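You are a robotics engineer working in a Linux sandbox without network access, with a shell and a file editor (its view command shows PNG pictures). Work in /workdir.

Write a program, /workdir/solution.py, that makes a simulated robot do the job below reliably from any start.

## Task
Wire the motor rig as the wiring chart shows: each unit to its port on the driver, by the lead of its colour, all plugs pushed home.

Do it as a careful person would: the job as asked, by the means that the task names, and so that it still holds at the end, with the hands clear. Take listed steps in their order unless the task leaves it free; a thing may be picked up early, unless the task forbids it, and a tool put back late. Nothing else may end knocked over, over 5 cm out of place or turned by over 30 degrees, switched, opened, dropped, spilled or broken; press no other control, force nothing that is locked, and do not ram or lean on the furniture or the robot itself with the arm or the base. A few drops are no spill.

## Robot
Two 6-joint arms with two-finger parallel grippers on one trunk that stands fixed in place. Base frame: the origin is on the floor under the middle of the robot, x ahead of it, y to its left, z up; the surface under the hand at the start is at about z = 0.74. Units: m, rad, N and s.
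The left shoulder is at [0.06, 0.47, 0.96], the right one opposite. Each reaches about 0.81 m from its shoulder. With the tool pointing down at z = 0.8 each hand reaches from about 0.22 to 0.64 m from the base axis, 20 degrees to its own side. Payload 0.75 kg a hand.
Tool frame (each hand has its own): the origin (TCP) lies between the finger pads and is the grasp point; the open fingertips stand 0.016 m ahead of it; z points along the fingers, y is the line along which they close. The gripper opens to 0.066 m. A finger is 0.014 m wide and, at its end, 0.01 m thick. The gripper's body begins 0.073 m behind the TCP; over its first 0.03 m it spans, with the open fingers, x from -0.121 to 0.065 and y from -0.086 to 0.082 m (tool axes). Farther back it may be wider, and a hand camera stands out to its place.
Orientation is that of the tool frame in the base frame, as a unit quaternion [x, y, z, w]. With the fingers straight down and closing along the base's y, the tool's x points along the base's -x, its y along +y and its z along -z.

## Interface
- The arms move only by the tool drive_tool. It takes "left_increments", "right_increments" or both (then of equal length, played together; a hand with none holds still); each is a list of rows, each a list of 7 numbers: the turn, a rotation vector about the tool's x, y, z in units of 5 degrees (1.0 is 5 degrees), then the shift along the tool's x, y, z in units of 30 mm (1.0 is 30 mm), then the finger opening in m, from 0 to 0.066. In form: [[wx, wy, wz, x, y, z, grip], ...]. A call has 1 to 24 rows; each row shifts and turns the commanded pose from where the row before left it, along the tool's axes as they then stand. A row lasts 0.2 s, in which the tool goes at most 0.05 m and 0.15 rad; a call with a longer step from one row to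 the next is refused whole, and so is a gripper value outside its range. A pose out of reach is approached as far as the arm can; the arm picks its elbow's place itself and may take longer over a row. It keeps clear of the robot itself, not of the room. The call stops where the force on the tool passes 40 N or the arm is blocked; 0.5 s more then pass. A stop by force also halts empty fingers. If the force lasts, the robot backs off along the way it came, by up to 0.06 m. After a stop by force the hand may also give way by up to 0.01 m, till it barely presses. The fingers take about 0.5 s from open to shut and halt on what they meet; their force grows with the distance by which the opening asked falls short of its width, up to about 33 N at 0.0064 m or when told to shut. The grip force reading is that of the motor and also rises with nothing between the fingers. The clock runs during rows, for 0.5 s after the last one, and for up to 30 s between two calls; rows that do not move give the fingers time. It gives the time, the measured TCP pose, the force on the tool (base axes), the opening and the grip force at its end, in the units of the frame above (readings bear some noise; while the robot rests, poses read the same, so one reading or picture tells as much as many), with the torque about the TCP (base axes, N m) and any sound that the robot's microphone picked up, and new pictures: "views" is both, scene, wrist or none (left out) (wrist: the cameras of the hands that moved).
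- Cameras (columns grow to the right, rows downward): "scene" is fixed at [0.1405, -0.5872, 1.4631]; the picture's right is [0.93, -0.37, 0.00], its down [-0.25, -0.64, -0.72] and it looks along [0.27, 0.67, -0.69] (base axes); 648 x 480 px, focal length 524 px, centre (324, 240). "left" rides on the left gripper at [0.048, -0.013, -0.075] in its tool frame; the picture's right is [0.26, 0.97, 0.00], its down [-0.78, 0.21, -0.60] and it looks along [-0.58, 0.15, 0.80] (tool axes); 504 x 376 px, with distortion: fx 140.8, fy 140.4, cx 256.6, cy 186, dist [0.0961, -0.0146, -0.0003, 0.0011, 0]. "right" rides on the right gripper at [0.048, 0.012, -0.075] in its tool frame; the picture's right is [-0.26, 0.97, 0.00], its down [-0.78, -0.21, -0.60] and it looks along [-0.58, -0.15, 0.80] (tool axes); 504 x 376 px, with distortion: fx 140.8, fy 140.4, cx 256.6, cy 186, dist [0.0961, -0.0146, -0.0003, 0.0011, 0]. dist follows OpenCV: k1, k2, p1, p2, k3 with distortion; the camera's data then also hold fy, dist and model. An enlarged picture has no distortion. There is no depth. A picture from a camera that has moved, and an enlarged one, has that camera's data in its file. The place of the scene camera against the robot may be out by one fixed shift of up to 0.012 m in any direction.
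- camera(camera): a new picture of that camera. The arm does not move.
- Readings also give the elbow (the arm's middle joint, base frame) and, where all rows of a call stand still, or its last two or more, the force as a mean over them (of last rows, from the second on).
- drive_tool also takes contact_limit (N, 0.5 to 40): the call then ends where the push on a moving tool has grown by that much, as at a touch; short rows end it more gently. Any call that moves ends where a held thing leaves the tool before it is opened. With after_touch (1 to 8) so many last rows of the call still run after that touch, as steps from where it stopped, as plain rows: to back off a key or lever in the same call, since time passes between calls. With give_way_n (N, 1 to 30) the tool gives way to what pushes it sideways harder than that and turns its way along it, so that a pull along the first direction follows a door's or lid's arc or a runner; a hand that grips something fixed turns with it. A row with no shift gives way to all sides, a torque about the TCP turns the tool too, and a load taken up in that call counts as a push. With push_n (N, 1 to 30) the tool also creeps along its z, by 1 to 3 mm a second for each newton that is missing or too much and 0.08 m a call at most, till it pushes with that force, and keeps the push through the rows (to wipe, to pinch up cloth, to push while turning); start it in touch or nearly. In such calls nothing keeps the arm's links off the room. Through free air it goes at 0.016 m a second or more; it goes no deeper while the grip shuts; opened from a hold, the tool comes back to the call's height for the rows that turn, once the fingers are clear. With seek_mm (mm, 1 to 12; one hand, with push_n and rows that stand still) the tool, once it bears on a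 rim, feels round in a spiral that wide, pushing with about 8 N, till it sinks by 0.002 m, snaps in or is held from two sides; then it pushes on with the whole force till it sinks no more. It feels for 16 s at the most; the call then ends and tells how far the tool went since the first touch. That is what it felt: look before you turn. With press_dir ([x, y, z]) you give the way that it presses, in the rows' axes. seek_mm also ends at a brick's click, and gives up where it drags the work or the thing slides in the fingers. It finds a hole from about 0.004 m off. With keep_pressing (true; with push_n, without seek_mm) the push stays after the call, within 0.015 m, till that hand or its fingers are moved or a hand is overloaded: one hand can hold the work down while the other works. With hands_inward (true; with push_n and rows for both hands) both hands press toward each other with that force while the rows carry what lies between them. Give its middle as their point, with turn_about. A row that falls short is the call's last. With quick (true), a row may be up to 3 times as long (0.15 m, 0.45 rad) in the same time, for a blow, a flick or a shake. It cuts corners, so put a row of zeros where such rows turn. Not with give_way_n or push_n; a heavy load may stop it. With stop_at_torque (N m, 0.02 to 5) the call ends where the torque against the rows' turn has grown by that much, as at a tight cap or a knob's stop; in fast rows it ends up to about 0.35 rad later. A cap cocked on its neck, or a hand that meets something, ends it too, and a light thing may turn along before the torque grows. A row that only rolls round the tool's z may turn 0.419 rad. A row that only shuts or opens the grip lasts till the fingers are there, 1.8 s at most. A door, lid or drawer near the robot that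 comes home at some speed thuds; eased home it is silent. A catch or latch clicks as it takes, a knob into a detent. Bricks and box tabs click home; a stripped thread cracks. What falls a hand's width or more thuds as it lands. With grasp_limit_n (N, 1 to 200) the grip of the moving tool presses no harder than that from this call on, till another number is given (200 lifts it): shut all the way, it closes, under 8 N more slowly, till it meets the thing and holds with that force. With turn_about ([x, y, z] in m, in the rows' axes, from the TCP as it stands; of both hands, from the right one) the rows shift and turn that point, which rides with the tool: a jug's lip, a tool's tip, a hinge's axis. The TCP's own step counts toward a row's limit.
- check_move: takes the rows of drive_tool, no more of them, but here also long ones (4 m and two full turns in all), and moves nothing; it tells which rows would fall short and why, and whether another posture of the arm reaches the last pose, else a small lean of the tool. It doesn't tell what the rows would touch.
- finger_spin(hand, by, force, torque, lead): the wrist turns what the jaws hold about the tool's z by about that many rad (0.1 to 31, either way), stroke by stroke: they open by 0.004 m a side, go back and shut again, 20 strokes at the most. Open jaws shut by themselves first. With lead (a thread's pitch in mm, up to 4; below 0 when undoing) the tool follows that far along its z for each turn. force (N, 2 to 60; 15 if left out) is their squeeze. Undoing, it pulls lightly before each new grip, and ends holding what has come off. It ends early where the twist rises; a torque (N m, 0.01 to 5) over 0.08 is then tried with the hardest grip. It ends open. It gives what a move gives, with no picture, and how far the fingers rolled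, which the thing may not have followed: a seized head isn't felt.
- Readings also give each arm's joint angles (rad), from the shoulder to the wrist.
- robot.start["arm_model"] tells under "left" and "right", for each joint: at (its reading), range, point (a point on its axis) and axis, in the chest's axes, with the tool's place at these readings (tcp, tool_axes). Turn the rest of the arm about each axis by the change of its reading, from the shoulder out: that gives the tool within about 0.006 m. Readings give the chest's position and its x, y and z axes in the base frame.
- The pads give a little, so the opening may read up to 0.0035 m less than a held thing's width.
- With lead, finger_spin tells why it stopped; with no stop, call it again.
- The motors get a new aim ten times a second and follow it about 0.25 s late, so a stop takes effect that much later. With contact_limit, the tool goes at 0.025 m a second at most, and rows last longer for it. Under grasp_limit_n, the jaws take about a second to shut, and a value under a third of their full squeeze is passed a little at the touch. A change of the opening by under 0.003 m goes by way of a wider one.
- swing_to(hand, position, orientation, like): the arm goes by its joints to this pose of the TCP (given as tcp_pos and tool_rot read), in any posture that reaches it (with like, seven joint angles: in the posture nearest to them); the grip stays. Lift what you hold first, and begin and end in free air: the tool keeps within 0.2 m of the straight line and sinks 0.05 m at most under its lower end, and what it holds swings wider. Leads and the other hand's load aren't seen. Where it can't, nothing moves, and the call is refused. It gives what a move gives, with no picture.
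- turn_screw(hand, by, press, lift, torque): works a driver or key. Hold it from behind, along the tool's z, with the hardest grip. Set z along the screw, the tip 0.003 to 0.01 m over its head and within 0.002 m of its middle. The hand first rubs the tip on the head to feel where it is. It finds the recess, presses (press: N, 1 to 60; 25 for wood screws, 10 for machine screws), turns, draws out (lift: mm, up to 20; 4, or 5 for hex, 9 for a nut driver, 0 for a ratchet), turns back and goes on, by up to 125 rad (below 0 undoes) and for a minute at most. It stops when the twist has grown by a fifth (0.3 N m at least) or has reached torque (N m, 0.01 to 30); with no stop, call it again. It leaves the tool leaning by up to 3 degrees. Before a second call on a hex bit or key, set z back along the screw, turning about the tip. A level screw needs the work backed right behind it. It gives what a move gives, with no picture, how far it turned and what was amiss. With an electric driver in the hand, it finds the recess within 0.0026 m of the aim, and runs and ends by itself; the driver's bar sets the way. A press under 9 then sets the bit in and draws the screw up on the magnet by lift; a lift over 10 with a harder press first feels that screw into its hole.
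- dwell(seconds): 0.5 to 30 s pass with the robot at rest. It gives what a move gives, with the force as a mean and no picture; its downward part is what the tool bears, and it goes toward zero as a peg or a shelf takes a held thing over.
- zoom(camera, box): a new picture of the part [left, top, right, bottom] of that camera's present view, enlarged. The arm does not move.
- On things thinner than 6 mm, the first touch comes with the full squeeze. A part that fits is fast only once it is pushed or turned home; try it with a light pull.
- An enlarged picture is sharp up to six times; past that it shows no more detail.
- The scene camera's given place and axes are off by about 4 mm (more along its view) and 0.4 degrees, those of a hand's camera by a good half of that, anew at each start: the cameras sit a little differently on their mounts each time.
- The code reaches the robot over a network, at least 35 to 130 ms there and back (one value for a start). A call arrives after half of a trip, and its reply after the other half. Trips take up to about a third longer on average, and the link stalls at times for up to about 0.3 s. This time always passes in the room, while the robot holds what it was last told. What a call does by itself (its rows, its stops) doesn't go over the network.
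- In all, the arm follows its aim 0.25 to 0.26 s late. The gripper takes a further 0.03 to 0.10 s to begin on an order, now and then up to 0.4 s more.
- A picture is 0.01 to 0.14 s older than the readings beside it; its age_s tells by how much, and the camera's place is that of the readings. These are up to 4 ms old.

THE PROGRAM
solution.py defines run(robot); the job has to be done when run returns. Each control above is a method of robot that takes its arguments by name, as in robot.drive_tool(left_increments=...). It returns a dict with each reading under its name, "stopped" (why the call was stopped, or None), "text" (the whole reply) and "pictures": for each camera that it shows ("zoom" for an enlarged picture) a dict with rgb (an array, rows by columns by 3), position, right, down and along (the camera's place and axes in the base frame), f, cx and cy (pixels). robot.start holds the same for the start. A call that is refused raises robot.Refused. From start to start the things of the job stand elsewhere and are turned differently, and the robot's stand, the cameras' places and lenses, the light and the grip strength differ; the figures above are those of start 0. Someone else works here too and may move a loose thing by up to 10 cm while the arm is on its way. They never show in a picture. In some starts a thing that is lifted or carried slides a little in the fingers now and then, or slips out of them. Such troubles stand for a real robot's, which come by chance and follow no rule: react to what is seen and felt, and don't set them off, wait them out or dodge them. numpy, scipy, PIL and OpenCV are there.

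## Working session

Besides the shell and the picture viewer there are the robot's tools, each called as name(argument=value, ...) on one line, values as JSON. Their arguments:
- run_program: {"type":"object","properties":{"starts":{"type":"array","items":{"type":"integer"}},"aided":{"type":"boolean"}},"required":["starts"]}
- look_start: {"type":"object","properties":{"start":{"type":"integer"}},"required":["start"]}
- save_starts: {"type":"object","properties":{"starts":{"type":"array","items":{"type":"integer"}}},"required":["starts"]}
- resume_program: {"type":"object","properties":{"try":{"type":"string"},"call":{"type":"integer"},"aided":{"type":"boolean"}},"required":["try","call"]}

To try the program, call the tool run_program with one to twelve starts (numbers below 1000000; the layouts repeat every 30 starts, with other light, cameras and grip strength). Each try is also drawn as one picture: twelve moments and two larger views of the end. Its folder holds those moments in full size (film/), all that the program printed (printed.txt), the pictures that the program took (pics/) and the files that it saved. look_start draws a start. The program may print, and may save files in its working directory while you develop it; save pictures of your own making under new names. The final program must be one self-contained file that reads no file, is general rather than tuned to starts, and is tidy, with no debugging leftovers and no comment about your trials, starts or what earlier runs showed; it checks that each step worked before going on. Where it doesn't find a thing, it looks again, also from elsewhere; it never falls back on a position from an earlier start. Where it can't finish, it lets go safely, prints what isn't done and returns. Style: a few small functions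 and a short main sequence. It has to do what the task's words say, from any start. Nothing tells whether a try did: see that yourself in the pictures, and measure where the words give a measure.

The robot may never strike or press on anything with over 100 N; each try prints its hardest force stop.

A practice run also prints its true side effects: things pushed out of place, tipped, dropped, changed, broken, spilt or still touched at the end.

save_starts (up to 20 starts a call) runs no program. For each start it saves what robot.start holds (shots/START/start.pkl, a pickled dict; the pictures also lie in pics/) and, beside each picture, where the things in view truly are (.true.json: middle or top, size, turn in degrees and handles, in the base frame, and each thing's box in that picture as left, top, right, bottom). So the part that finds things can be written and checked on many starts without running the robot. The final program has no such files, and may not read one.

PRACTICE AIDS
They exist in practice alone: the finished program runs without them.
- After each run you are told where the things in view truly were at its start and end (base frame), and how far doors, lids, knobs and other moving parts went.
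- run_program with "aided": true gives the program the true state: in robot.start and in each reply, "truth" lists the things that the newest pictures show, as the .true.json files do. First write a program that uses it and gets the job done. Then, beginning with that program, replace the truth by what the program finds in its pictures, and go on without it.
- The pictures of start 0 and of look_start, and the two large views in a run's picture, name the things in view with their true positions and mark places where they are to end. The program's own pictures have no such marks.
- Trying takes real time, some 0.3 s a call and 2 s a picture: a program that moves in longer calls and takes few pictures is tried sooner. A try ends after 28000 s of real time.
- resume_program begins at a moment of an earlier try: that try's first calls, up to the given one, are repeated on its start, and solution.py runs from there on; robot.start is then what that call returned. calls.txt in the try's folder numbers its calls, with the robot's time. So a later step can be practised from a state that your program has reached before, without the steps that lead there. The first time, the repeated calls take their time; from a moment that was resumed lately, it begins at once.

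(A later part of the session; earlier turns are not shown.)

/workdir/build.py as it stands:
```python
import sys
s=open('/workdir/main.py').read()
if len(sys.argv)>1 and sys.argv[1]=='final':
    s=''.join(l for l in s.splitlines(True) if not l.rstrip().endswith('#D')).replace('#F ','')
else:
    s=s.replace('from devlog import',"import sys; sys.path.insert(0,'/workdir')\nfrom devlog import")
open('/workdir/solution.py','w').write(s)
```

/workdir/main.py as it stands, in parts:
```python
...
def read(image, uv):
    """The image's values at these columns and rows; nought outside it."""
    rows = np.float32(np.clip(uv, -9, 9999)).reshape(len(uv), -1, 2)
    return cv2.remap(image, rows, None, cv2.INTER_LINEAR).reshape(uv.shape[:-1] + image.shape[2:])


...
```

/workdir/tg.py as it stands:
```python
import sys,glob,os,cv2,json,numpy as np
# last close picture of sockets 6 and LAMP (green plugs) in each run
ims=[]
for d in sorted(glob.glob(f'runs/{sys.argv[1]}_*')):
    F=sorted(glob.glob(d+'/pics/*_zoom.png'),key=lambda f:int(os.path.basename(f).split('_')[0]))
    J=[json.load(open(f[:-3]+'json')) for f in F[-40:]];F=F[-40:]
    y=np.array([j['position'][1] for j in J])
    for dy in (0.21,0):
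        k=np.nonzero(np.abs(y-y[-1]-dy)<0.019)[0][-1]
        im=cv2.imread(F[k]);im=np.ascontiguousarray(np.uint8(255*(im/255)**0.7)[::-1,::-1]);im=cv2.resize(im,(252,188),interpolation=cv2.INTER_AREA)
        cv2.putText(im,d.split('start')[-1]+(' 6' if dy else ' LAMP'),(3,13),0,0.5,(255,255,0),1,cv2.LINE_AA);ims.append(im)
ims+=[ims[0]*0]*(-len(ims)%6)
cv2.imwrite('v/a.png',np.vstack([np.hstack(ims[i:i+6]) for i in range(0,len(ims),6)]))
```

View /workdir/v/a.png

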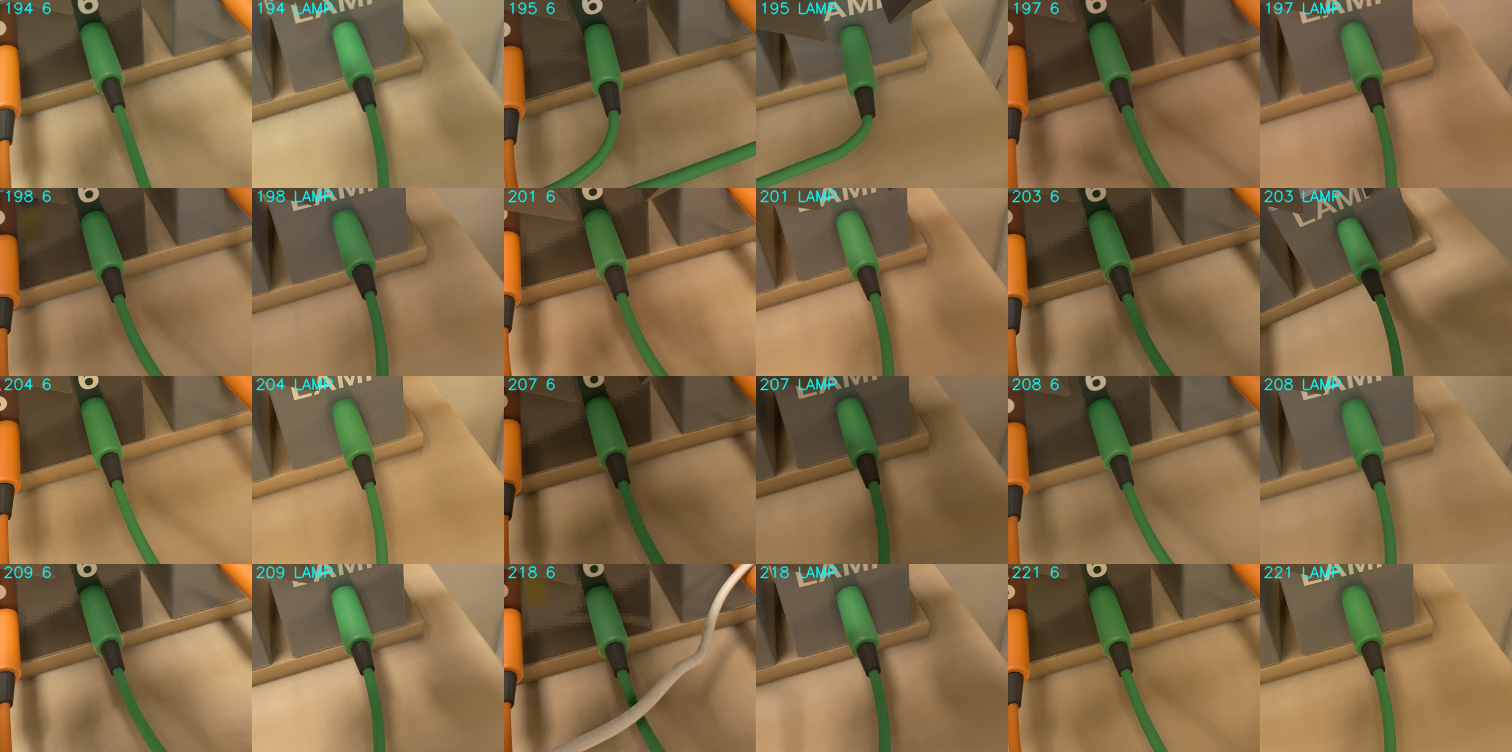

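```bash
cd /workdir && awk '/^== call 173/,/^== call 2/' runs/029_start195/log.txt | grep -v "spot" | cut -c1-220 | head -34; grep -n "seated white" runs/029_start218/log.txt; ls runs/029_start218/film | tail -4
```

```text
== call 173 t 238.6 real 400 cpu 57 wired 1 BATTERY LAMP 6
  known o(-220,-215,4|0.85) o(-210,-265,4|0.80) y(-132,-43,64|0.98) y(-109,-75,77|0.93) b(-191,242,-22|0.77) b(-174,282,-24|0.66) w(-108,25,-9|0.88) w(-122,71,-5|0.83)
  turns y3.9 w6.9 b7.8 o13.1
PLAN 5.9 r yellow<w (-109,-75,77) s0.93 c2.4 t25 -> relay(-110,-79,77)
    move r [63.4, -14.8, -101.6] to [-117.8, -114.5, 92.0] left [-0.3, 1.7, -0.3] [-0.0, -0.0, -0.1] F [0.9, 0.6, 3.1]
    move r [1.9, 11.1, -21.2] to [-115.7, -105.0, 71.1] left [-1.6, 0.4, 0.9] [0.0, -0.1, 0.0] F [-3.0, -2.9, 1.5]
    look 176 approach 334
RE 2.1 r yellow<w (-109,-78,76) s0.94 c0.5 t25 -> relay(-110,-82,76)
    move r [1.8, 12.9, -31.8] to [-112.3, -92.4, 38.5] left [-1.3, 1.2, 0.5] [0.1, 0.0, 0.2] F [-2.3, -3.8, 2.7]
    move r [0.1, 6.9, -12.2] to [-110.9, -86.7, 25.8] left [0.3, -0.8, 0.4] [-0.2, 0.0, 0.2] F [-3.7, -3.0, 2.5]
    move r [1.5, 4.1, -10.5] to [-109.7, -81.8, 14.9] left [0.1, 0.3, -1.0] [-0.3, -0.0, -0.3] F [-2.9, -3.3, 3.3]
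  shut 0.0107 2 [0.2, 1.1, -0.1]
    move r [-2.7, -12.6, 25.2] to [-112.7, -94.1, 42.1] left [-0.4, 1.2, -0.9] [-0.4, -0.1, -0.6] F [3.0, 3.8, -4.2]
    look 183 in_hand 720
  in hand 0.0107 [1.3, -0.2, 12.7] [0.4, 26.9] 0.98
    move r [-6.4, -23.5, 53.5] to [-118.7, -118.7, 96.5] left [-0.5, -1.4, -1.3] [0.2, 0.5, -0.5] F [3.3, 3.8, -2.5]
  lay aside [-130.0, 0.0, 7.0] yaw -24.6 pitch 0.0
    move r [-15.8, 119.5, -8.9] to [-134.0, 2.2, 88.9] left [-1.5, 0.6, 1.8] [0.6, 0.4, -0.1] F [-2.3, -8.1, -0.3]
    move r [-1.5, 0.6, -56.2] to [-134.0, 2.2, 30.9] left [-0.9, -0.5, 0.6] [0.1, 0.6, 0.1] F [1.0, 1.5, 1.8]
    move r [-0.9, -0.5, -11.4] to [-134.0, 2.2, 18.9] left [0.6, -1.5, -2.3] [-0.4, 0.1, -0.1] F [-1.1, 2.4, 5.5]
STOPPED stopped in row 1 (right hand): the force on the tool passed its limit at 40 N (the readings are from after the stop); the commanded pose is now the measured one [-0.9, -0.3, 3.1]
    move r [0.0, 0.0, 97.4] to [-134.1, 4.4, 120.0] left [1.7, 1.9, 1.6] [0.1, 0.2, 0.2] F [-0.4, -1.4, -1.9]
    move r [-44.1, -22.8, 71.6] to [-180.0, -20.3, 190.0] left [1.7, -0.5, -0.7] [-0.3, -0.0, 0.0] F [2.4, 7.1, -0.7]
    look 192 survey 273
    register 5 [0, 5, 1] 7.5 moved [-0.0, -0.1, 0.1] [-0.0, 0.0, -0.0] chi 0.2
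== call 192 t 281.1 real 469 cpu 71 wired 1 BATTERY LAMP 6
  known o(-220,-215,4|0.80) o(-210,-265,4|0.76) y(-134,2,27|0.88) y(-140,-26,43|0.84) b(-191,242,-22|0.73) b(-174,282,-24|0.62) w(-107,26,-7|0.93) w(-121,71,-4|0.89)
  turns o0.0 w0.0 b4.0 y4.5
PLAN 1.8 r white (-121,71,-4) s0.89 c0.0 t25 -> GRIP
    move r [20.4, 93.9, -98.4] to [-161.4, 74.0, 92.4] left [0.9, 1.1, -0.9] [-0.0, 0.2, 0.1] F [-1.7, -7.7, -0.5]
    move r [10.6, 0.4, -21.8] to [-151.7, 73.4, 71.6] left [-2.2, -0.0, -0.2] [0.1, 0.4, 0.2] F [-3.4, -7.2, 0.3]
    look 195 approach 337
RE -0.2 r white (-122,72,-3) s0.98 c0.0 t25 -> GRIP
    move r [12.1, -0.6, -32.8] to [-137.4, 72.7, 39.0] left [-0.7, -0.8, -0.8] [0.3, 0.0, -0.0] F [-3.0, -7.5, 2.0]
414:  seated white 4 [-13.0, -20.1, 43.6] yaw 0.1 pitch 1.8 0.61 0.62
520:  seated white GRIP [-12.8, -240.3, 44.0] yaw 1.2 pitch 0.2 0.96 0.97
981:  seated white 4 [-13.6, -21.3, 44.0] yaw 4.8 pitch 0.5 0.67 1
1011:  seated white GRIP [-13.0, -240.4, 44.1] yaw 1.6 pitch 0.0 0.97 1
1070:  seated white 4 [-13.6, -21.3, 44.0] yaw 4.8 pitch 0.5 0.67 0.99
1101:  seated white GRIP [-13.0, -240.4, 44.1] yaw 1.6 pitch -0.0 0.99 1
08_465s.png
09_643s.png
10_754s.png
11_853s.png
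```

View /workdir/runs/029_start218/film.png

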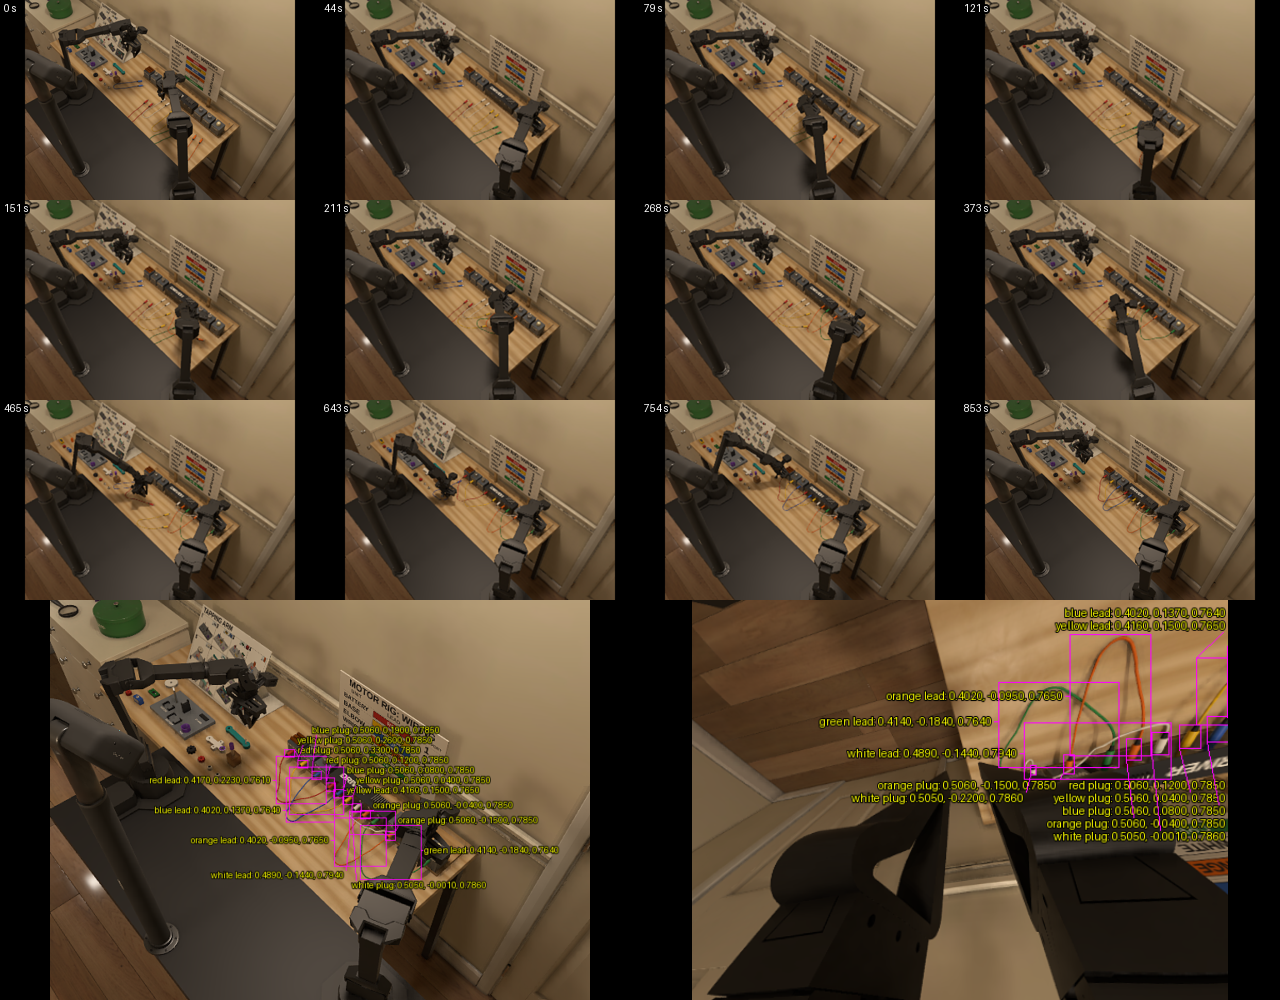

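```bash
cd /workdir && python3 - <<'E'
import glob,re,numpy as np,collections
D=collections.defaultdict(list)
for d in sorted(glob.glob('runs/02[389]_*')):
    try: L=open(d+'/log.txt').read().split('\n')
    except: continue
    S=[l for l in L if l.startswith('  seated')][-12:]
    for l in S:
        w=l.split();x=float(re.search(r'\[(.*?),',l)[1]);yaw=float(re.search(r'yaw (\S+)',l)[1])
        D[w[1]].append(x)
        if x<-14.0: print(d[5:],l)
for c,v in D.items(): print(c,len(v),np.percentile(v,[0,5,25,50,75,95,100]).round(2))
E
```

```text
023_start75   seated green LAMP [-14.4, -309.1, 43.8] yaw -2.8 pitch 0.7 0.11 0.85
023_start78   seated blue ELBOW [-14.5, 169.5, 43.2] yaw 1.5 pitch 3.5 0.99 1
028_start163   seated red 1 [-14.2, 100.9, 43.9] yaw -3.1 pitch 0.8 0.99 1
028_start165   seated blue 2 [-14.2, 60.0, 43.4] yaw -0.1 pitch 2.7 0.99 1
028_start165   seated green 6 [-14.1, -99.6, 43.7] yaw -1.0 pitch 1.5 0.79 0.79
028_start169   seated yellow BASE [-14.3, 239.8, 43.8] yaw 0.4 pitch 0.8 0.99 1
028_start176   seated white GRIP [-14.3, -239.0, 43.8] yaw -3.2 pitch 1.1 0.83 1
028_start182   seated red 1 [-14.1, 98.4, 43.3] yaw 5.3 pitch 3.0 0.99 1
029_start195   seated green LAMP [-14.4, -309.2, 43.9] yaw -2.4 pitch 0.3 0.31 0.8
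029_start195   seated green LAMP [-14.2, -308.3, 43.6] yaw -5.4 pitch 1.6 0.99 1
red 66 [-14.2  -13.95 -13.5  -13.4  -13.32 -13.3  -13.1 ]
yellow 73 [-14.3 -13.7 -13.5 -13.4 -13.4 -13.2 -13.1]
blue 74 [-14.5  -13.84 -13.7  -13.6  -13.5  -13.4  -13.3 ]
white 73 [-14.3 -13.7 -13.4 -13.3 -13.2 -13.1 -12.9]
orange 72 [-14.  -13.6 -13.5 -13.4 -13.4 -13.3 -13.3]
green 74 [-14.4  -14.04 -13.6  -13.5  -13.4  -13.2  -13.  ]
```

```bash
cd /workdir && cat runs/029_*/log.txt | grep -o "heard:.*" | sort | uniq -c; cat runs/029_start207/log.txt | grep -v spot | sed -n '/lined up/,/seated/p' | head -24 | cut -c1-170
```

```text
      1 heard: pop
    145 heard: snap
  lined up BATTERY [-4.5, 0.0, 0.4]
    move l [4.0, -0.1, -0.4] to [-29.8, 310.0, 56.8] left [-2.1, -0.3, -0.5] [-0.1, 0.1, -0.1] F [-6.6, 2.8, 2.5]
  push 2 [1.7, 0.4, 0.6] [-6.6, 2.8, 2.5]
    move l [4.0, -0.3, -0.5] to [-23.7, 310.0, 56.8] left [-0.5, -0.2, -0.4] [-0.0, -0.1, -0.1] F [-15.8, 2.6, 5.5]
  push 6 [6.1, 0.2, 0.4] [-15.8, 2.6, 5.5]
    TEXT heard: snap
    move l [4.0, -0.2, -0.4] to [-19.2, 310.0, 56.8] left [-0.4, -0.3, -0.4] [0.1, -0.1, -0.2] F [-19.9, 4.3, 5.1]
  push 10 [10.5, 0.4, 0.4] [-19.9, 4.3, 5.1]
    move l [1.5, -0.3, -0.4] to [-17.3, 310.0, 56.8] left [1.0, -0.3, 0.1] [-0.1, -0.4, 0.1] F [-31.0, 5.1, 10.8]
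  push 13 [11.0, 0.3, -0.2] [-31.0, 5.1, 10.8]
    move l [-8.0, 0.0, 45.0] to [-26.3, 310.3, 102.0] left [1.3, 0.3, 3.1] [-0.1, -0.5, 0.1] F [4.6, -1.9, -2.4]
    look 62 look_at_face 489
    register 0 [0, 0, 1] 5 moved [0.0, 0.0, 0.0] [0.0, 0.0, 0.0] chi 0
    look 63 look_at_face 393
    register 2 [1, 1, 4] 5 moved [-0.1, -0.1, -0.0] [0.0, 0.0, 0.0] chi 0.4
    look 64 standing_out 621
  seated red BATTERY [-13.5, 310.1, 43.6] yaw -0.1 pitch 1.6 0.99 1
  lined up 1 [-2.6, 0.4, -0.5]
    move l [4.0, -0.5, 0.6] to [-26.9, 99.9, 57.1] left [-0.5, -0.2, -0.6] [-0.1, -0.2, 0.1] F [-6.9, 4.6, 0.8]
  push 2 [1.8, 0.2, 0.5] [-6.9, 4.6, 0.8]
    move l [4.0, -0.2, -0.6] to [-22.4, 99.9, 57.1] left [0.6, -0.1, -0.4] [-0.3, -0.0, -0.1] F [-13.1, 7.1, 2.6]
  push 6 [5.3, 0.2, 0.4] [-13.1, 7.1, 2.6]
    TEXT heard: snap
    move l [4.0, -0.1, -0.4] to [-19.0, 99.9, 57.1] left [-1.3, 0.2, -0.2] [-0.0, -0.1, -0.3] F [-16.9, 9.1, 2.4]
```

```bash
cd /workdir && python3 build.py final && python3 lint.py && cp solution.py final_029.py && grep -n "devlog\|DEV\|open(\|#D\|#F" solution.py; python3 -c "import solution"; head -3 runs/027_start150/calls.txt | cut -c1-300; ls runs/027_start150
```

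```text
unused top ['run']
unused attr set()
1523 lines; longest [120, 120, 120, 120, 120] over 120: 0
1 2.2 s drive_tool
2 5.1 s drive_tool
3 8.4 s drive_tool
calls.txt
film
film.png
pics
printed.txt
solution.py
```

run_program(starts=[240,241,242,243,244,245,246,247,248,249,250,251])

```text
start 240: the program ran to its end; ended at 827 s after 597 calls; force stops 0; side effects: none; picture: runs/030_start240/film.png
truly, at the start (base frame, m): red lead middle [0.305, 0.22, 0.744]; red plug middle [0.416, 0.227, 0.746], turned -97.0 degrees; red plug middle [0.41, 0.183, 0.746], turned -98.0 degrees; yellow lead middle [0.313, 0.02, 0.743]; yellow plug middle [0.423, 0.003, 0.746], turned -110.0 degrees; yellow plug middle [0.408, -0.038, 0.746], turned -110.0 degrees; blue lead middle [0.359, 0.267, 0.743]; blue plug middle [0.446, 0.337, 0.746], turned -63.0 degrees; blue plug middle [0.466, 0.298, 0.746], turned -63.0 degrees; orange lead middle [0.281, -0.262, 0.743]; orange plug middle [0.381, -0.212, 0.746], turned -75.0 degrees; orange plug middle [0.392, -0.255, 0.746], turned -75.0 degrees; white lead middle [0.339, 0.133, 0.743]; white plug middle [0.449, 0.123, 0.746], turned -106.0 degrees; white plug middle [0.437, 0.081, 0.746], turned -106.0 degrees; green lead middle [0.232, -0.102, 0.742]
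truly, at the end (base frame, m): red lead middle [0.431, 0.22, 0.774]; red plug middle [0.505, 0.33, 0.785], turned 90.0 degrees; red plug middle [0.506, 0.12, 0.785], turned 90.0 degrees; yellow lead middle [0.414, 0.15, 0.77]; yellow plug middle [0.506, 0.26, 0.785], turned -89.0 degrees; yellow plug middle [0.505, 0.041, 0.786], turned -91.0 degrees; blue lead middle [0.402, 0.136, 0.763]; blue plug middle [0.506, 0.19, 0.785], turned -90.0 degrees; blue plug middle [0.506, 0.08, 0.785], turned -90.0 degrees; orange lead middle [0.402, -0.096, 0.765]; orange plug middle [0.506, -0.04, 0.785], turned -90.0 degrees; orange plug middle [0.506, -0.15, 0.785], turned -91.0 degrees; white lead middle [0.444, -0.111, 0.77]; white plug middle [0.506, -0.22, 0.785], turned -90.0 degrees; white plug middle [0.506, 0.0, 0.785], turned -90.0 degrees; green lead middle [0.413, -0.184, 0.768]
All twelve plugs are home.

start 241: the program ran to its end; ended at 866 s after 674 calls; force stops 0; side effects: none; picture: runs/030_start241/film.png
truly, at the start (base frame, m): red lead middle [0.345, 0.14, 0.743]; red plug middle [0.453, 0.158, 0.746], turned -89.0 degrees; red plug middle [0.455, 0.114, 0.746], turned -97.0 degrees; yellow lead middle [0.334, -0.075, 0.743]; yellow plug middle [0.443, -0.096, 0.746], turned -112.0 degrees; yellow plug middle [0.426, -0.136, 0.746], turned -112.0 degrees; blue lead middle [0.327, 0.236, 0.744]; blue plug middle [0.432, 0.267, 0.746], turned 110.0 degrees; blue plug middle [0.429, 0.215, 0.746], turned 76.0 degrees; orange lead middle [0.325, -0.34, 0.743]; orange plug middle [0.429, -0.302, 0.746], turned -81.0 degrees; orange plug middle [0.436, -0.345, 0.746], turned -81.0 degrees; white lead middle [0.286, 0.027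, 0.743]; white plug middle [0.395, 0.006, 0.746], turned -113.0 degrees; white plug middle [0.378, -0.035, 0.746], turned -113.0 degrees; green lead middle [0.36, -0.248, 0.743]
truly, at the end (base frame, m): red lead middle [0.413, 0.175, 0.765]; red plug middle [0.506, 0.28, 0.785], turned -90.0 degrees; red plug middle [0.506, 0.07, 0.785], turned -90.0 degrees; yellow lead middle [0.424, 0.1, 0.777]; yellow plug middle [0.506, -0.01, 0.785], turned -90.0 degrees; yellow plug middle [0.506, 0.21, 0.785], turned -90.0 degrees; blue lead middle [0.41, 0.102, 0.772]; blue plug middle [0.506, 0.14, 0.785], turned -90.0 degrees; blue plug middle [0.506, 0.03, 0.785], turned 90.0 degrees; orange lead middle [0.408, -0.145, 0.76]; orange plug middle [0.506, -0.09, 0.785], turned -90.0 degrees; orange plug middle [0.506, -0.2, 0.785], turned -90.0 degrees; white lead middle [0.417, -0.16, 0.764]; white plug middle [0.506, -0.05, 0.785], turned -90.0 degrees; white plug middle [0.506, -0.27, 0.785], turned -90.0 degrees; green lead middle [0.432, -0.235, 0.771]
All twelve plugs are home.

start 242: the program ran to its end; ended at 850 s after 665 calls; force stops 0; side effects: none; picture: runs/030_start242/film.png
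truly, at the start (base frame, m): red lead middle [0.353, 0.165, 0.744]; red plug middle [0.466, 0.171, 0.746], turned 95.0 degrees; red plug middle [0.452, 0.145, 0.746], turned 72.0 degrees; yellow lead middle [0.347, -0.078, 0.743]; yellow plug middle [0.437, -0.014, 0.746], turned -66.0 degrees; yellow plug middle [0.455, -0.054, 0.746], turned -66.0 degrees; blue lead middle [0.328, 0.304, 0.743]; blue plug middle [0.421, 0.365, 0.746], turned -68.0 degrees; blue plug middle [0.437, 0.325, 0.746], turned -68.0 degrees; orange lead middle [0.363, -0.278, 0.743]; orange plug middle [0.472, -0.258, 0.746], turned -91.0 degrees; orange plug middle [0.472, -0.302, 0.746], turned -91.0 degrees; white lead middle [0.321, 0.145, 0.744]; white plug middle [0.419, 0.098, 0.746], turned -128.0 degrees; white plug middle [0.394, 0.061, 0.746], turned -128.0 degrees; green lead middle [0.323, -0.193, 0.743]
truly, at the end (base frame, m): red lead middle [0.473, 0.17, 0.784]; red plug middle [0.506, 0.329, 0.785], turned 94.0 degrees; red plug middle [0.506, 0.12, 0.785], turned -88.0 degrees; yellow lead middle [0.45, 0.132, 0.778]; yellow plug middle [0.506, 0.26, 0.784], turned -90.0 degrees; yellow plug middle [0.506, 0.04, 0.785], turned -90.0 degrees; blue lead middle [0.411, 0.136, 0.767]; blue plug middle [0.506, 0.08, 0.785], turned -91.0 degrees; blue plug middle [0.506, 0.19, 0.785], turned -90.0 degrees; orange lead middle [0.411, -0.097, 0.764]; orange plug middle [0.506, -0.15, 0.785], turned -90.0 degrees; orange plug middle [0.506, -0.04, 0.785], turned -90.0 degrees; white lead middle [0.474, -0.061, 0.787]; white plug middle [0.505, -0.219, 0.785], turned -96.0 degrees; white plug middle [0.505, 0.001, 0.785], turned -93.0 degrees; green lead middle [0.414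, -0.185, 0.765]
All twelve plugs are home.

start 243: the program ran to its end; ended at 744 s after 553 calls; force stops 0; side effects: none; picture: runs/030_start243/film.png
truly, at the start (base frame, m): red lead middle [0.183, 0.113, 0.742]; red plug middle [0.294, 0.121, 0.746], turned -97.0 degrees; red plug middle [0.288, 0.078, 0.746], turned -97.0 degrees; yellow lead middle [0.254, -0.045, 0.743]; yellow plug middle [0.351, 0.009, 0.746], turned -73.0 degrees; yellow plug middle [0.365, -0.033, 0.746], turned -72.0 degrees; blue lead middle [0.226, 0.225, 0.743]; blue plug middle [0.337, 0.236, 0.746], turned -96.0 degrees; blue plug middle [0.332, 0.193, 0.746], turned -96.0 degrees; orange lead middle [0.195, -0.281, 0.743]; orange plug middle [0.281, -0.21, 0.746], turned -62.0 degrees; orange plug middle [0.301, -0.249, 0.746], turned -62.0 degrees; white lead middle [0.31, 0.044, 0.743]; white plug middle [0.405, 0.1, 0.746], turned -71.0 degrees; white plug middle [0.42, 0.058, 0.746], turned -71.0 degrees; green lead middle [0.209, -0.067, 0.744]
truly, at the end (base frame, m): red lead middle [0.374, 0.225, 0.774]; red plug middle [0.456, 0.12, 0.785], turned -90.0 degrees; red plug middle [0.456, 0.33, 0.785], turned -90.0 degrees; yellow lead middle [0.366, 0.149, 0.763]; yellow plug middle [0.456, 0.26, 0.785], turned -89.0 degrees; yellow plug middle [0.456, 0.04, 0.785], turned -90.0 degrees; blue lead middle [0.357, 0.143, 0.771]; blue plug middle [0.456, 0.08, 0.785], turned -90.0 degrees; blue plug middle [0.456, 0.19, 0.785], turned 90.0 degrees; orange lead middle [0.352, -0.094, 0.764]; orange plug middle [0.456, -0.04, 0.785], turned -90.0 degrees; orange plug middle [0.456, -0.15, 0.785], turned -90.0 degrees; white lead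 middle [0.366, -0.11, 0.764]; white plug middle [0.456, 0.0, 0.785], turned -90.0 degrees; white plug middle [0.456, -0.22, 0.785], turned -90.0 degrees; green lead middle [0.365, -0.185, 0.763]
All twelve plugs are home.

start 244: the program ran to its end; ended at 976 s after 737 calls; force stops 0; side effects: none; picture: runs/030_start244/film.png
truly, at the start (base frame, m): red lead middle [0.322, 0.069, 0.743]; red plug middle [0.434, 0.071, 0.746], turned -100.0 degrees; red plug middle [0.426, 0.028, 0.746], turned -100.0 degrees; yellow lead middle [0.28, -0.124, 0.744]; yellow plug middle [0.388, -0.153, 0.746], turned -119.0 degrees; yellow plug middle [0.366, -0.192, 0.746], turned -114.0 degrees; blue lead middle [0.338, 0.217, 0.743]; blue plug middle [0.445, 0.19, 0.746], turned -115.0 degrees; blue plug middle [0.426, 0.15, 0.746], turned -115.0 degrees; orange lead middle [0.265, -0.353, 0.743]; orange plug middle [0.367, -0.397, 0.746], turned -125.0 degrees; orange plug middle [0.342, -0.433, 0.746], turned -125.0 degrees; white lead middle [0.285, -0.091, 0.743]; white plug middle [0.38, -0.039, 0.746], turned -76.0 degrees; white plug middle [0.399, -0.088, 0.746], turned -80.0 degrees; green lead middle [0.343, -0.244, 0.743]
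truly, at the end (base frame, m): red lead middle [0.414, 0.075, 0.764]; red plug middle [0.506, 0.18, 0.785], turned -89.0 degrees; red plug middle [0.506, -0.03, 0.785], turned -90.0 degrees; yellow lead middle [0.444, -0.037, 0.78]; yellow plug middle [0.506, -0.11, 0.785], turned -89.0 degrees; yellow plug middle [0.506, 0.11, 0.785], turned -85.0 degrees; blue lead middle [0.474, -0.062, 0.767]; blue plug middle [0.506, -0.07, 0.785], turned -90.0 degrees; blue plug middle [0.506, 0.04, 0.785], turned -90.0 degrees; orange lead middle [0.447, -0.186, 0.779]; orange plug middle [0.506, -0.19, 0.785], turned -90.0 degrees; orange plug middle [0.506, -0.3, 0.785], turned -90.0 degrees; white lead middle [0.433, -0.229, 0.779]; white plug middle [0.506, -0.15, 0.785], turned -91.0 degrees; white plug middle [0.506, -0.37, 0.785], turned -90.0 degrees; green lead middle [0.415, -0.335, 0.762]
Setback: the right arm was stopped
All twelve plugs are home.

start 245: the program ran to its end; ended at 1044 s after 818 calls; force stops 0; side effects: none; picture: runs/030_start245/film.png
truly, at the start (base frame, m): red lead middle [0.287, 0.18, 0.743]; red plug middle [0.396, 0.193, 0.746], turned -96.0 degrees; red plug middle [0.394, 0.148, 0.746], turned -89.0 degrees; yellow lead middle [0.313, -0.026, 0.743]; yellow plug middle [0.423, -0.035, 0.746], turned -106.0 degrees; yellow plug middle [0.411, -0.078, 0.746], turned -106.0 degrees; blue lead middle [0.205, 0.184, 0.744]; blue plug middle [0.311, 0.241, 0.746], turned -62.0 degrees; blue plug middle [0.306, 0.18, 0.746], turned -73.0 degrees; orange lead middle [0.221, -0.277, 0.743]; orange plug middle [0.329, -0.254, 0.746], turned -89.0 degrees; orange plug middle [0.33, -0.298, 0.746], turned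 -89.0 degrees; white lead middle [0.29, 0.062, 0.743]; white plug middle [0.396, 0.095, 0.746], turned -85.0 degrees; white plug middle [0.4, 0.051, 0.746], turned -85.0 degrees; green lead middle [0.254, -0.127, 0.743]
truly, at the end (base frame, m): red lead middle [0.365, 0.226, 0.757]; red plug middle [0.455, 0.33, 0.784], turned -89.0 degrees; red plug middle [0.455, 0.12, 0.784], turned -91.0 degrees; yellow lead middle [0.371, 0.14, 0.763]; yellow plug middle [0.456, 0.26, 0.785], turned -89.0 degrees; yellow plug middle [0.456, 0.04, 0.785], turned -90.0 degrees; blue lead middle [0.392, 0.136, 0.77]; blue plug middle [0.456, 0.19, 0.785], turned -90.0 degrees; blue plug middle [0.456, 0.08, 0.785], turned -89.0 degrees; orange lead middle [0.358, -0.099, 0.769]; orange plug middle [0.456, -0.15, 0.785], turned 94.0 degrees; orange plug middle [0.456, -0.04, 0.785], turned -90.0 degrees; white lead middle [0.363, -0.107, 0.779]; white plug middle [0.456, 0.0, 0.785], turned -89.0 degrees; white plug middle [0.456, -0.22, 0.785], turned -90.0 degrees; green lead middle [0.365, -0.184, 0.762]
Setback: the left arm was stopped
All twelve plugs are home.

start 246: the program ran to its end; ended at 876 s after 638 calls; force stops 0; side effects: none; picture: runs/030_start246/film.png
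truly, at the start (base frame, m): red lead middle [0.251, 0.083, 0.743]; red plug middle [0.362, 0.079, 0.746], turned -104.0 degrees; red plug middle [0.351, 0.036, 0.746], turned -104.0 degrees; yellow lead middle [0.318, -0.132, 0.744]; yellow plug middle [0.436, -0.132, 0.746], turned -93.0 degrees; yellow plug middle [0.412, -0.171, 0.746], turned -95.0 degrees; blue lead middle [0.326, 0.203, 0.743]; blue plug middle [0.424, 0.255, 0.746], turned -73.0 degrees; blue plug middle [0.437, 0.213, 0.746], turned -73.0 degrees; orange lead middle [0.329, -0.418, 0.743]; orange plug middle [0.433, -0.38, 0.746], turned -82.0 degrees; orange plug middle [0.44, -0.424, 0.746], turned -82.0 degrees; white lead middle [0.296, -0.082, 0.743]; white plug middle [0.387, -0.018, 0.746], turned -68.0 degrees; white plug middle [0.404, -0.059, 0.746], turned -68.0 degrees; green lead middle [0.307, -0.284, 0.743]
truly, at the end (base frame, m): red lead middle [0.414, 0.125, 0.765]; red plug middle [0.506, 0.23, 0.785], turned -89.0 degrees; red plug middle [0.506, 0.02, 0.785], turned -90.0 degrees; yellow lead middle [0.422, 0.061, 0.776]; yellow plug middle [0.506, -0.06, 0.785], turned -91.0 degrees; yellow plug middle [0.506, 0.16, 0.785], turned -89.0 degrees; blue lead middle [0.412, 0.036, 0.762]; blue plug middle [0.506, -0.02, 0.785], turned -90.0 degrees; blue plug middle [0.506, 0.09, 0.785], turned -90.0 degrees; orange lead middle [0.41, -0.197, 0.767]; orange plug middle [0.506, -0.25, 0.785], turned -90.0 degrees; orange plug middle [0.506, -0.14, 0.785], turned -90.0 degrees; white lead middle [0.416, -0.209, 0.764]; white plug middle [0.506, -0.1, 0.785], turned -90.0 degrees; white plug middle [0.506, -0.32, 0.785], turned -90.0 degrees; green lead middle [0.415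, -0.284, 0.764]
Setback: the orange plug does not go into socket 5
All twelve plugs are home.

start 247: the program ran to its end; ended at 942 s after 676 calls; force stops 0; side effects: none; picture: runs/030_start247/film.png
truly, at the start (base frame, m): red lead middle [0.218, 0.107, 0.741]; red plug middle [0.327, 0.13, 0.746], turned -89.0 degrees; red plug middle [0.328, 0.086, 0.746], turned -89.0 degrees; yellow lead middle [0.287, -0.013, 0.743]; yellow plug middle [0.397, -0.027, 0.746], turned -109.0 degrees; yellow plug middle [0.383, -0.069, 0.746], turned -109.0 degrees; blue lead middle [0.243, 0.302, 0.742]; blue plug middle [0.352, 0.323, 0.746], turned -91.0 degrees; blue plug middle [0.352, 0.279, 0.746], turned -91.0 degrees; orange lead middle [0.3, -0.318, 0.743]; orange plug middle [0.376, -0.237, 0.746], turned -55.0 degrees; orange plug middle [0.401, -0.273, 0.746], turned -55.0 degrees; white lead middle [0.346, 0.099, 0.745]; white plug middle [0.451, 0.066, 0.746], turned -121.0 degrees; white plug middle [0.428, 0.028, 0.746], turned -121.0 degrees; green lead middle [0.296, -0.184, 0.743]
truly, at the end (base frame, m): red lead middle [0.417, 0.222, 0.778]; red plug middle [0.506, 0.12, 0.785], turned 87.0 degrees; red plug middle [0.506, 0.33, 0.785], turned -89.0 degrees; yellow lead middle [0.416, 0.149, 0.765]; yellow plug middle [0.505, 0.26, 0.786], turned -89.0 degrees; yellow plug middle [0.506, 0.04, 0.785], turned -90.0 degrees; blue lead middle [0.402, 0.135, 0.764]; blue plug middle [0.506, 0.19, 0.785], turned -90.0 degrees; blue plug middle [0.506, 0.08, 0.785], turned -90.0 degrees; orange lead middle [0.462, -0.141, 0.768]; orange plug middle [0.506, -0.15, 0.785], turned -90.0 degrees; orange plug middle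 [0.506, -0.04, 0.785], turned -90.0 degrees; white lead middle [0.428, -0.124, 0.769]; white plug middle [0.506, -0.22, 0.785], turned -90.0 degrees; white plug middle [0.506, 0.0, 0.785], turned -90.0 degrees; green lead middle [0.415, -0.185, 0.764]
All twelve plugs are home.

start 248: the program ran to its end; ended at 955 s after 692 calls; force stops 0; side effects: none; picture: runs/030_start248/film.png
truly, at the start (base frame, m): red lead middle [0.275, 0.143, 0.743]; red plug middle [0.381, 0.177, 0.746], turned -84.0 degrees; red plug middle [0.386, 0.133, 0.746], turned -84.0 degrees; yellow lead middle [0.343, -0.024, 0.743]; yellow plug middle [0.451, 0.0, 0.746], turned -89.0 degrees; yellow plug middle [0.452, -0.044, 0.746], turned -89.0 degrees; blue lead middle [0.369, 0.39, 0.743]; blue plug middle [0.472, 0.348, 0.746], turned -124.0 degrees; blue plug middle [0.448, 0.311, 0.746], turned -124.0 degrees; orange lead middle [0.316, -0.276, 0.743]; orange plug middle [0.417, -0.23, 0.746], turned -77.0 degrees; orange plug middle [0.427, -0.273, 0.746], turned -77.0 degrees; white lead middle [0.367, 0.093, 0.743]; white plug middle [0.476, 0.108, 0.746], turned -94.0 degrees; white plug middle [0.473, 0.064, 0.746], turned -94.0 degrees; green lead middle [0.273, -0.092, 0.743]
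truly, at the end (base frame, m): red lead middle [0.417, 0.227, 0.76]; red plug middle [0.506, 0.33, 0.785], turned -90.0 degrees; red plug middle [0.506, 0.12, 0.785], turned -90.0 degrees; yellow lead middle [0.416, 0.15, 0.765]; yellow plug middle [0.506, 0.26, 0.785], turned -89.0 degrees; yellow plug middle [0.506, 0.04, 0.785], turned -90.0 degrees; blue lead middle [0.402, 0.138, 0.764]; blue plug middle [0.506, 0.19, 0.785], turned -90.0 degrees; blue plug middle [0.506, 0.08, 0.785], turned -90.0 degrees; orange lead middle [0.403, -0.098, 0.762]; orange plug middle [0.506, -0.04, 0.785], turned -90.0 degrees; orange plug middle [0.506, -0.15, 0.785], turned -90.0 degrees; white lead middle [0.432, -0.115, 0.774]; white plug middle [0.506, -0.22, 0.785], turned -90.0 degrees; white plug middle [0.505, -0.001, 0.786], turned -88.0 degrees; green lead middle [0.415, -0.185, 0.763]
Setback: the fingers do not hold the white plug alone
All twelve plugs are home.

start 249: the program ran to its end; ended at 789 s after 603 calls; force stops 0; side effects: none; picture: runs/030_start249/film.png
truly, at the start (base frame, m): red lead middle [0.26, 0.168, 0.743]; red plug middle [0.371, 0.175, 0.746], turned -98.0 degrees; red plug middle [0.365, 0.132, 0.746], turned -98.0 degrees; yellow lead middle [0.299, -0.131, 0.745]; yellow plug middle [0.402, -0.089, 0.746], turned -87.0 degrees; yellow plug middle [0.404, -0.133, 0.746], turned -87.0 degrees; blue lead middle [0.192, 0.28, 0.742]; blue plug middle [0.299, 0.247, 0.746], turned -118.0 degrees; blue plug middle [0.278, 0.209, 0.746], turned -118.0 degrees; orange lead middle [0.234, -0.311, 0.743]; orange plug middle [0.331, -0.257, 0.746], turned -72.0 degrees; orange plug middle [0.345, -0.299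, 0.746], turned -72.0 degrees; white lead middle [0.279, -0.063, 0.743]; white plug middle [0.351, 0.021, 0.746], turned -52.0 degrees; white plug middle [0.378, -0.014, 0.746], turned -52.0 degrees; green lead middle [0.251, -0.221, 0.743]
truly, at the end (base frame, m): red lead middle [0.363, 0.175, 0.764]; red plug middle [0.456, 0.28, 0.785], turned -90.0 degrees; red plug middle [0.456, 0.07, 0.785], turned -90.0 degrees; yellow lead middle [0.39, 0.099, 0.771]; yellow plug middle [0.456, -0.01, 0.785], turned -90.0 degrees; yellow plug middle [0.456, 0.21, 0.785], turned -89.0 degrees; blue lead middle [0.351, 0.085, 0.766]; blue plug middle [0.456, 0.14, 0.785], turned -90.0 degrees; blue plug middle [0.456, 0.03, 0.785], turned -90.0 degrees; orange lead middle [0.352, -0.144, 0.764]; orange plug middle [0.456, -0.09, 0.785], turned -90.0 degrees; orange plug middle [0.456, -0.2, 0.785], turned -90.0 degrees; white lead middle [0.367, -0.159, 0.763]; white plug middle [0.456, -0.05, 0.785], turned -90.0 degrees; white plug middle [0.456, -0.27, 0.785], turned -90.0 degrees; green lead middle [0.38, -0.234, 0.773]
All twelve plugs are home.

start 250: the program ran to its end; ended at 870 s after 677 calls; force stops 0; side effects: none; picture: runs/030_start250/film.png
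truly, at the start (base frame, m): red lead middle [0.263, 0.072, 0.743]; red plug middle [0.354, 0.136, 0.746], turned -66.0 degrees; red plug middle [0.372, 0.096, 0.746], turned -66.0 degrees; yellow lead middle [0.361, -0.103, 0.743]; yellow plug middle [0.471, -0.087, 0.746], turned -93.0 degrees; yellow plug middle [0.469, -0.131, 0.746], turned -93.0 degrees; blue lead middle [0.306, 0.328, 0.743]; blue plug middle [0.413, 0.298, 0.746], turned -117.0 degrees; blue plug middle [0.393, 0.259, 0.746], turned -117.0 degrees; orange lead middle [0.367, -0.283, 0.744]; orange plug middle [0.473, -0.319, 0.746], turned -119.0 degrees; orange plug middle [0.449, -0.356, 0.746], turned -116.0 degrees; white lead middle [0.364, 0.046, 0.743]; white plug middle [0.476, 0.064, 0.746], turned -103.0 degrees; white plug middle [0.466, 0.021, 0.746], turned -103.0 degrees; green lead middle [0.356, -0.235, 0.743]
truly, at the end (base frame, m): red lead middle [0.413, 0.175, 0.764]; red plug middle [0.506, 0.28, 0.785], turned -90.0 degrees; red plug middle [0.506, 0.07, 0.785], turned -90.0 degrees; yellow lead middle [0.423, 0.11, 0.77]; yellow plug middle [0.506, -0.01, 0.785], turned -89.0 degrees; yellow plug middle [0.506, 0.21, 0.785], turned 88.0 degrees; blue lead middle [0.41, 0.086, 0.766]; blue plug middle [0.506, 0.03, 0.785], turned -90.0 degrees; blue plug middle [0.506, 0.14, 0.785], turned -90.0 degrees; orange lead middle [0.403, -0.147, 0.762]; orange plug middle [0.506, -0.09, 0.785], turned -90.0 degrees; orange plug middle [0.506, -0.2, 0.785], turned -90.0 degrees; white lead middle [0.416, -0.172, 0.768]; white plug middle [0.505, -0.051, 0.785], turned -87.0 degrees; white plug middle [0.506, -0.27, 0.785], turned -90.0 degrees; green lead middle [0.414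, -0.236, 0.766]
All twelve plugs are home.

start 251: the program ran to its end; ended at 1078 s after 781 calls; force stops 0; side effects: none; picture: runs/030_start251/film.png
truly, at the start (base frame, m): red lead middle [0.35, 0.143, 0.743]; red plug middle [0.461, 0.132, 0.746], turned -106.0 degrees; red plug middle [0.448, 0.09, 0.746], turned -107.0 degrees; yellow lead middle [0.345, -0.194, 0.743]; yellow plug middle [0.443, -0.143, 0.746], turned -74.0 degrees; yellow plug middle [0.456, -0.185, 0.746], turned -74.0 degrees; blue lead middle [0.307, 0.184, 0.743]; blue plug middle [0.405, 0.238, 0.746], turned -73.0 degrees; blue plug middle [0.417, 0.196, 0.746], turned -74.0 degrees; orange lead middle [0.273, -0.34, 0.744]; orange plug middle [0.369, -0.279, 0.746], turned -70.0 degrees; orange plug middle [0.384, -0.336, 0.746], turned -74.0 degrees; white lead middle [0.331, 0.066, 0.743]; white plug middle [0.434, 0.026, 0.746], turned -122.0 degrees; white plug middle [0.411, -0.011, 0.746], turned -122.0 degrees; green lead middle [0.34, -0.28, 0.743]
truly, at the end (base frame, m): red lead middle [0.414, 0.123, 0.764]; red plug middle [0.506, 0.23, 0.785], turned -89.0 degrees; red plug middle [0.506, 0.02, 0.785], turned -90.0 degrees; yellow lead middle [0.427, 0.052, 0.77]; yellow plug middle [0.506, -0.06, 0.785], turned -90.0 degrees; yellow plug middle [0.506, 0.16, 0.785], turned 91.0 degrees; blue lead middle [0.407, 0.044, 0.771]; blue plug middle [0.505, -0.019, 0.785], turned -93.0 degrees; blue plug middle [0.506, 0.09, 0.785], turned -85.0 degrees; orange lead middle [0.411, -0.194, 0.766]; orange plug middle [0.506, -0.25, 0.785], turned -91.0 degrees; orange plug middle [0.506, -0.14, 0.785], turned -90.0 degrees; white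 lead middle [0.417, -0.21, 0.764]; white plug middle [0.506, -0.1, 0.785], turned -90.0 degrees; white plug middle [0.506, -0.32, 0.785], turned -90.0 degrees; green lead middle [0.415, -0.286, 0.763]
Setback: another lead lies over the blue plug
Setback: another lead lies over the blue plug
Setback: the blue plug is not to be had where it was seen
All twelve plugs are home.
```

```bash
cd /workdir; python3 tg.py 030
```

```text
(no output)
```

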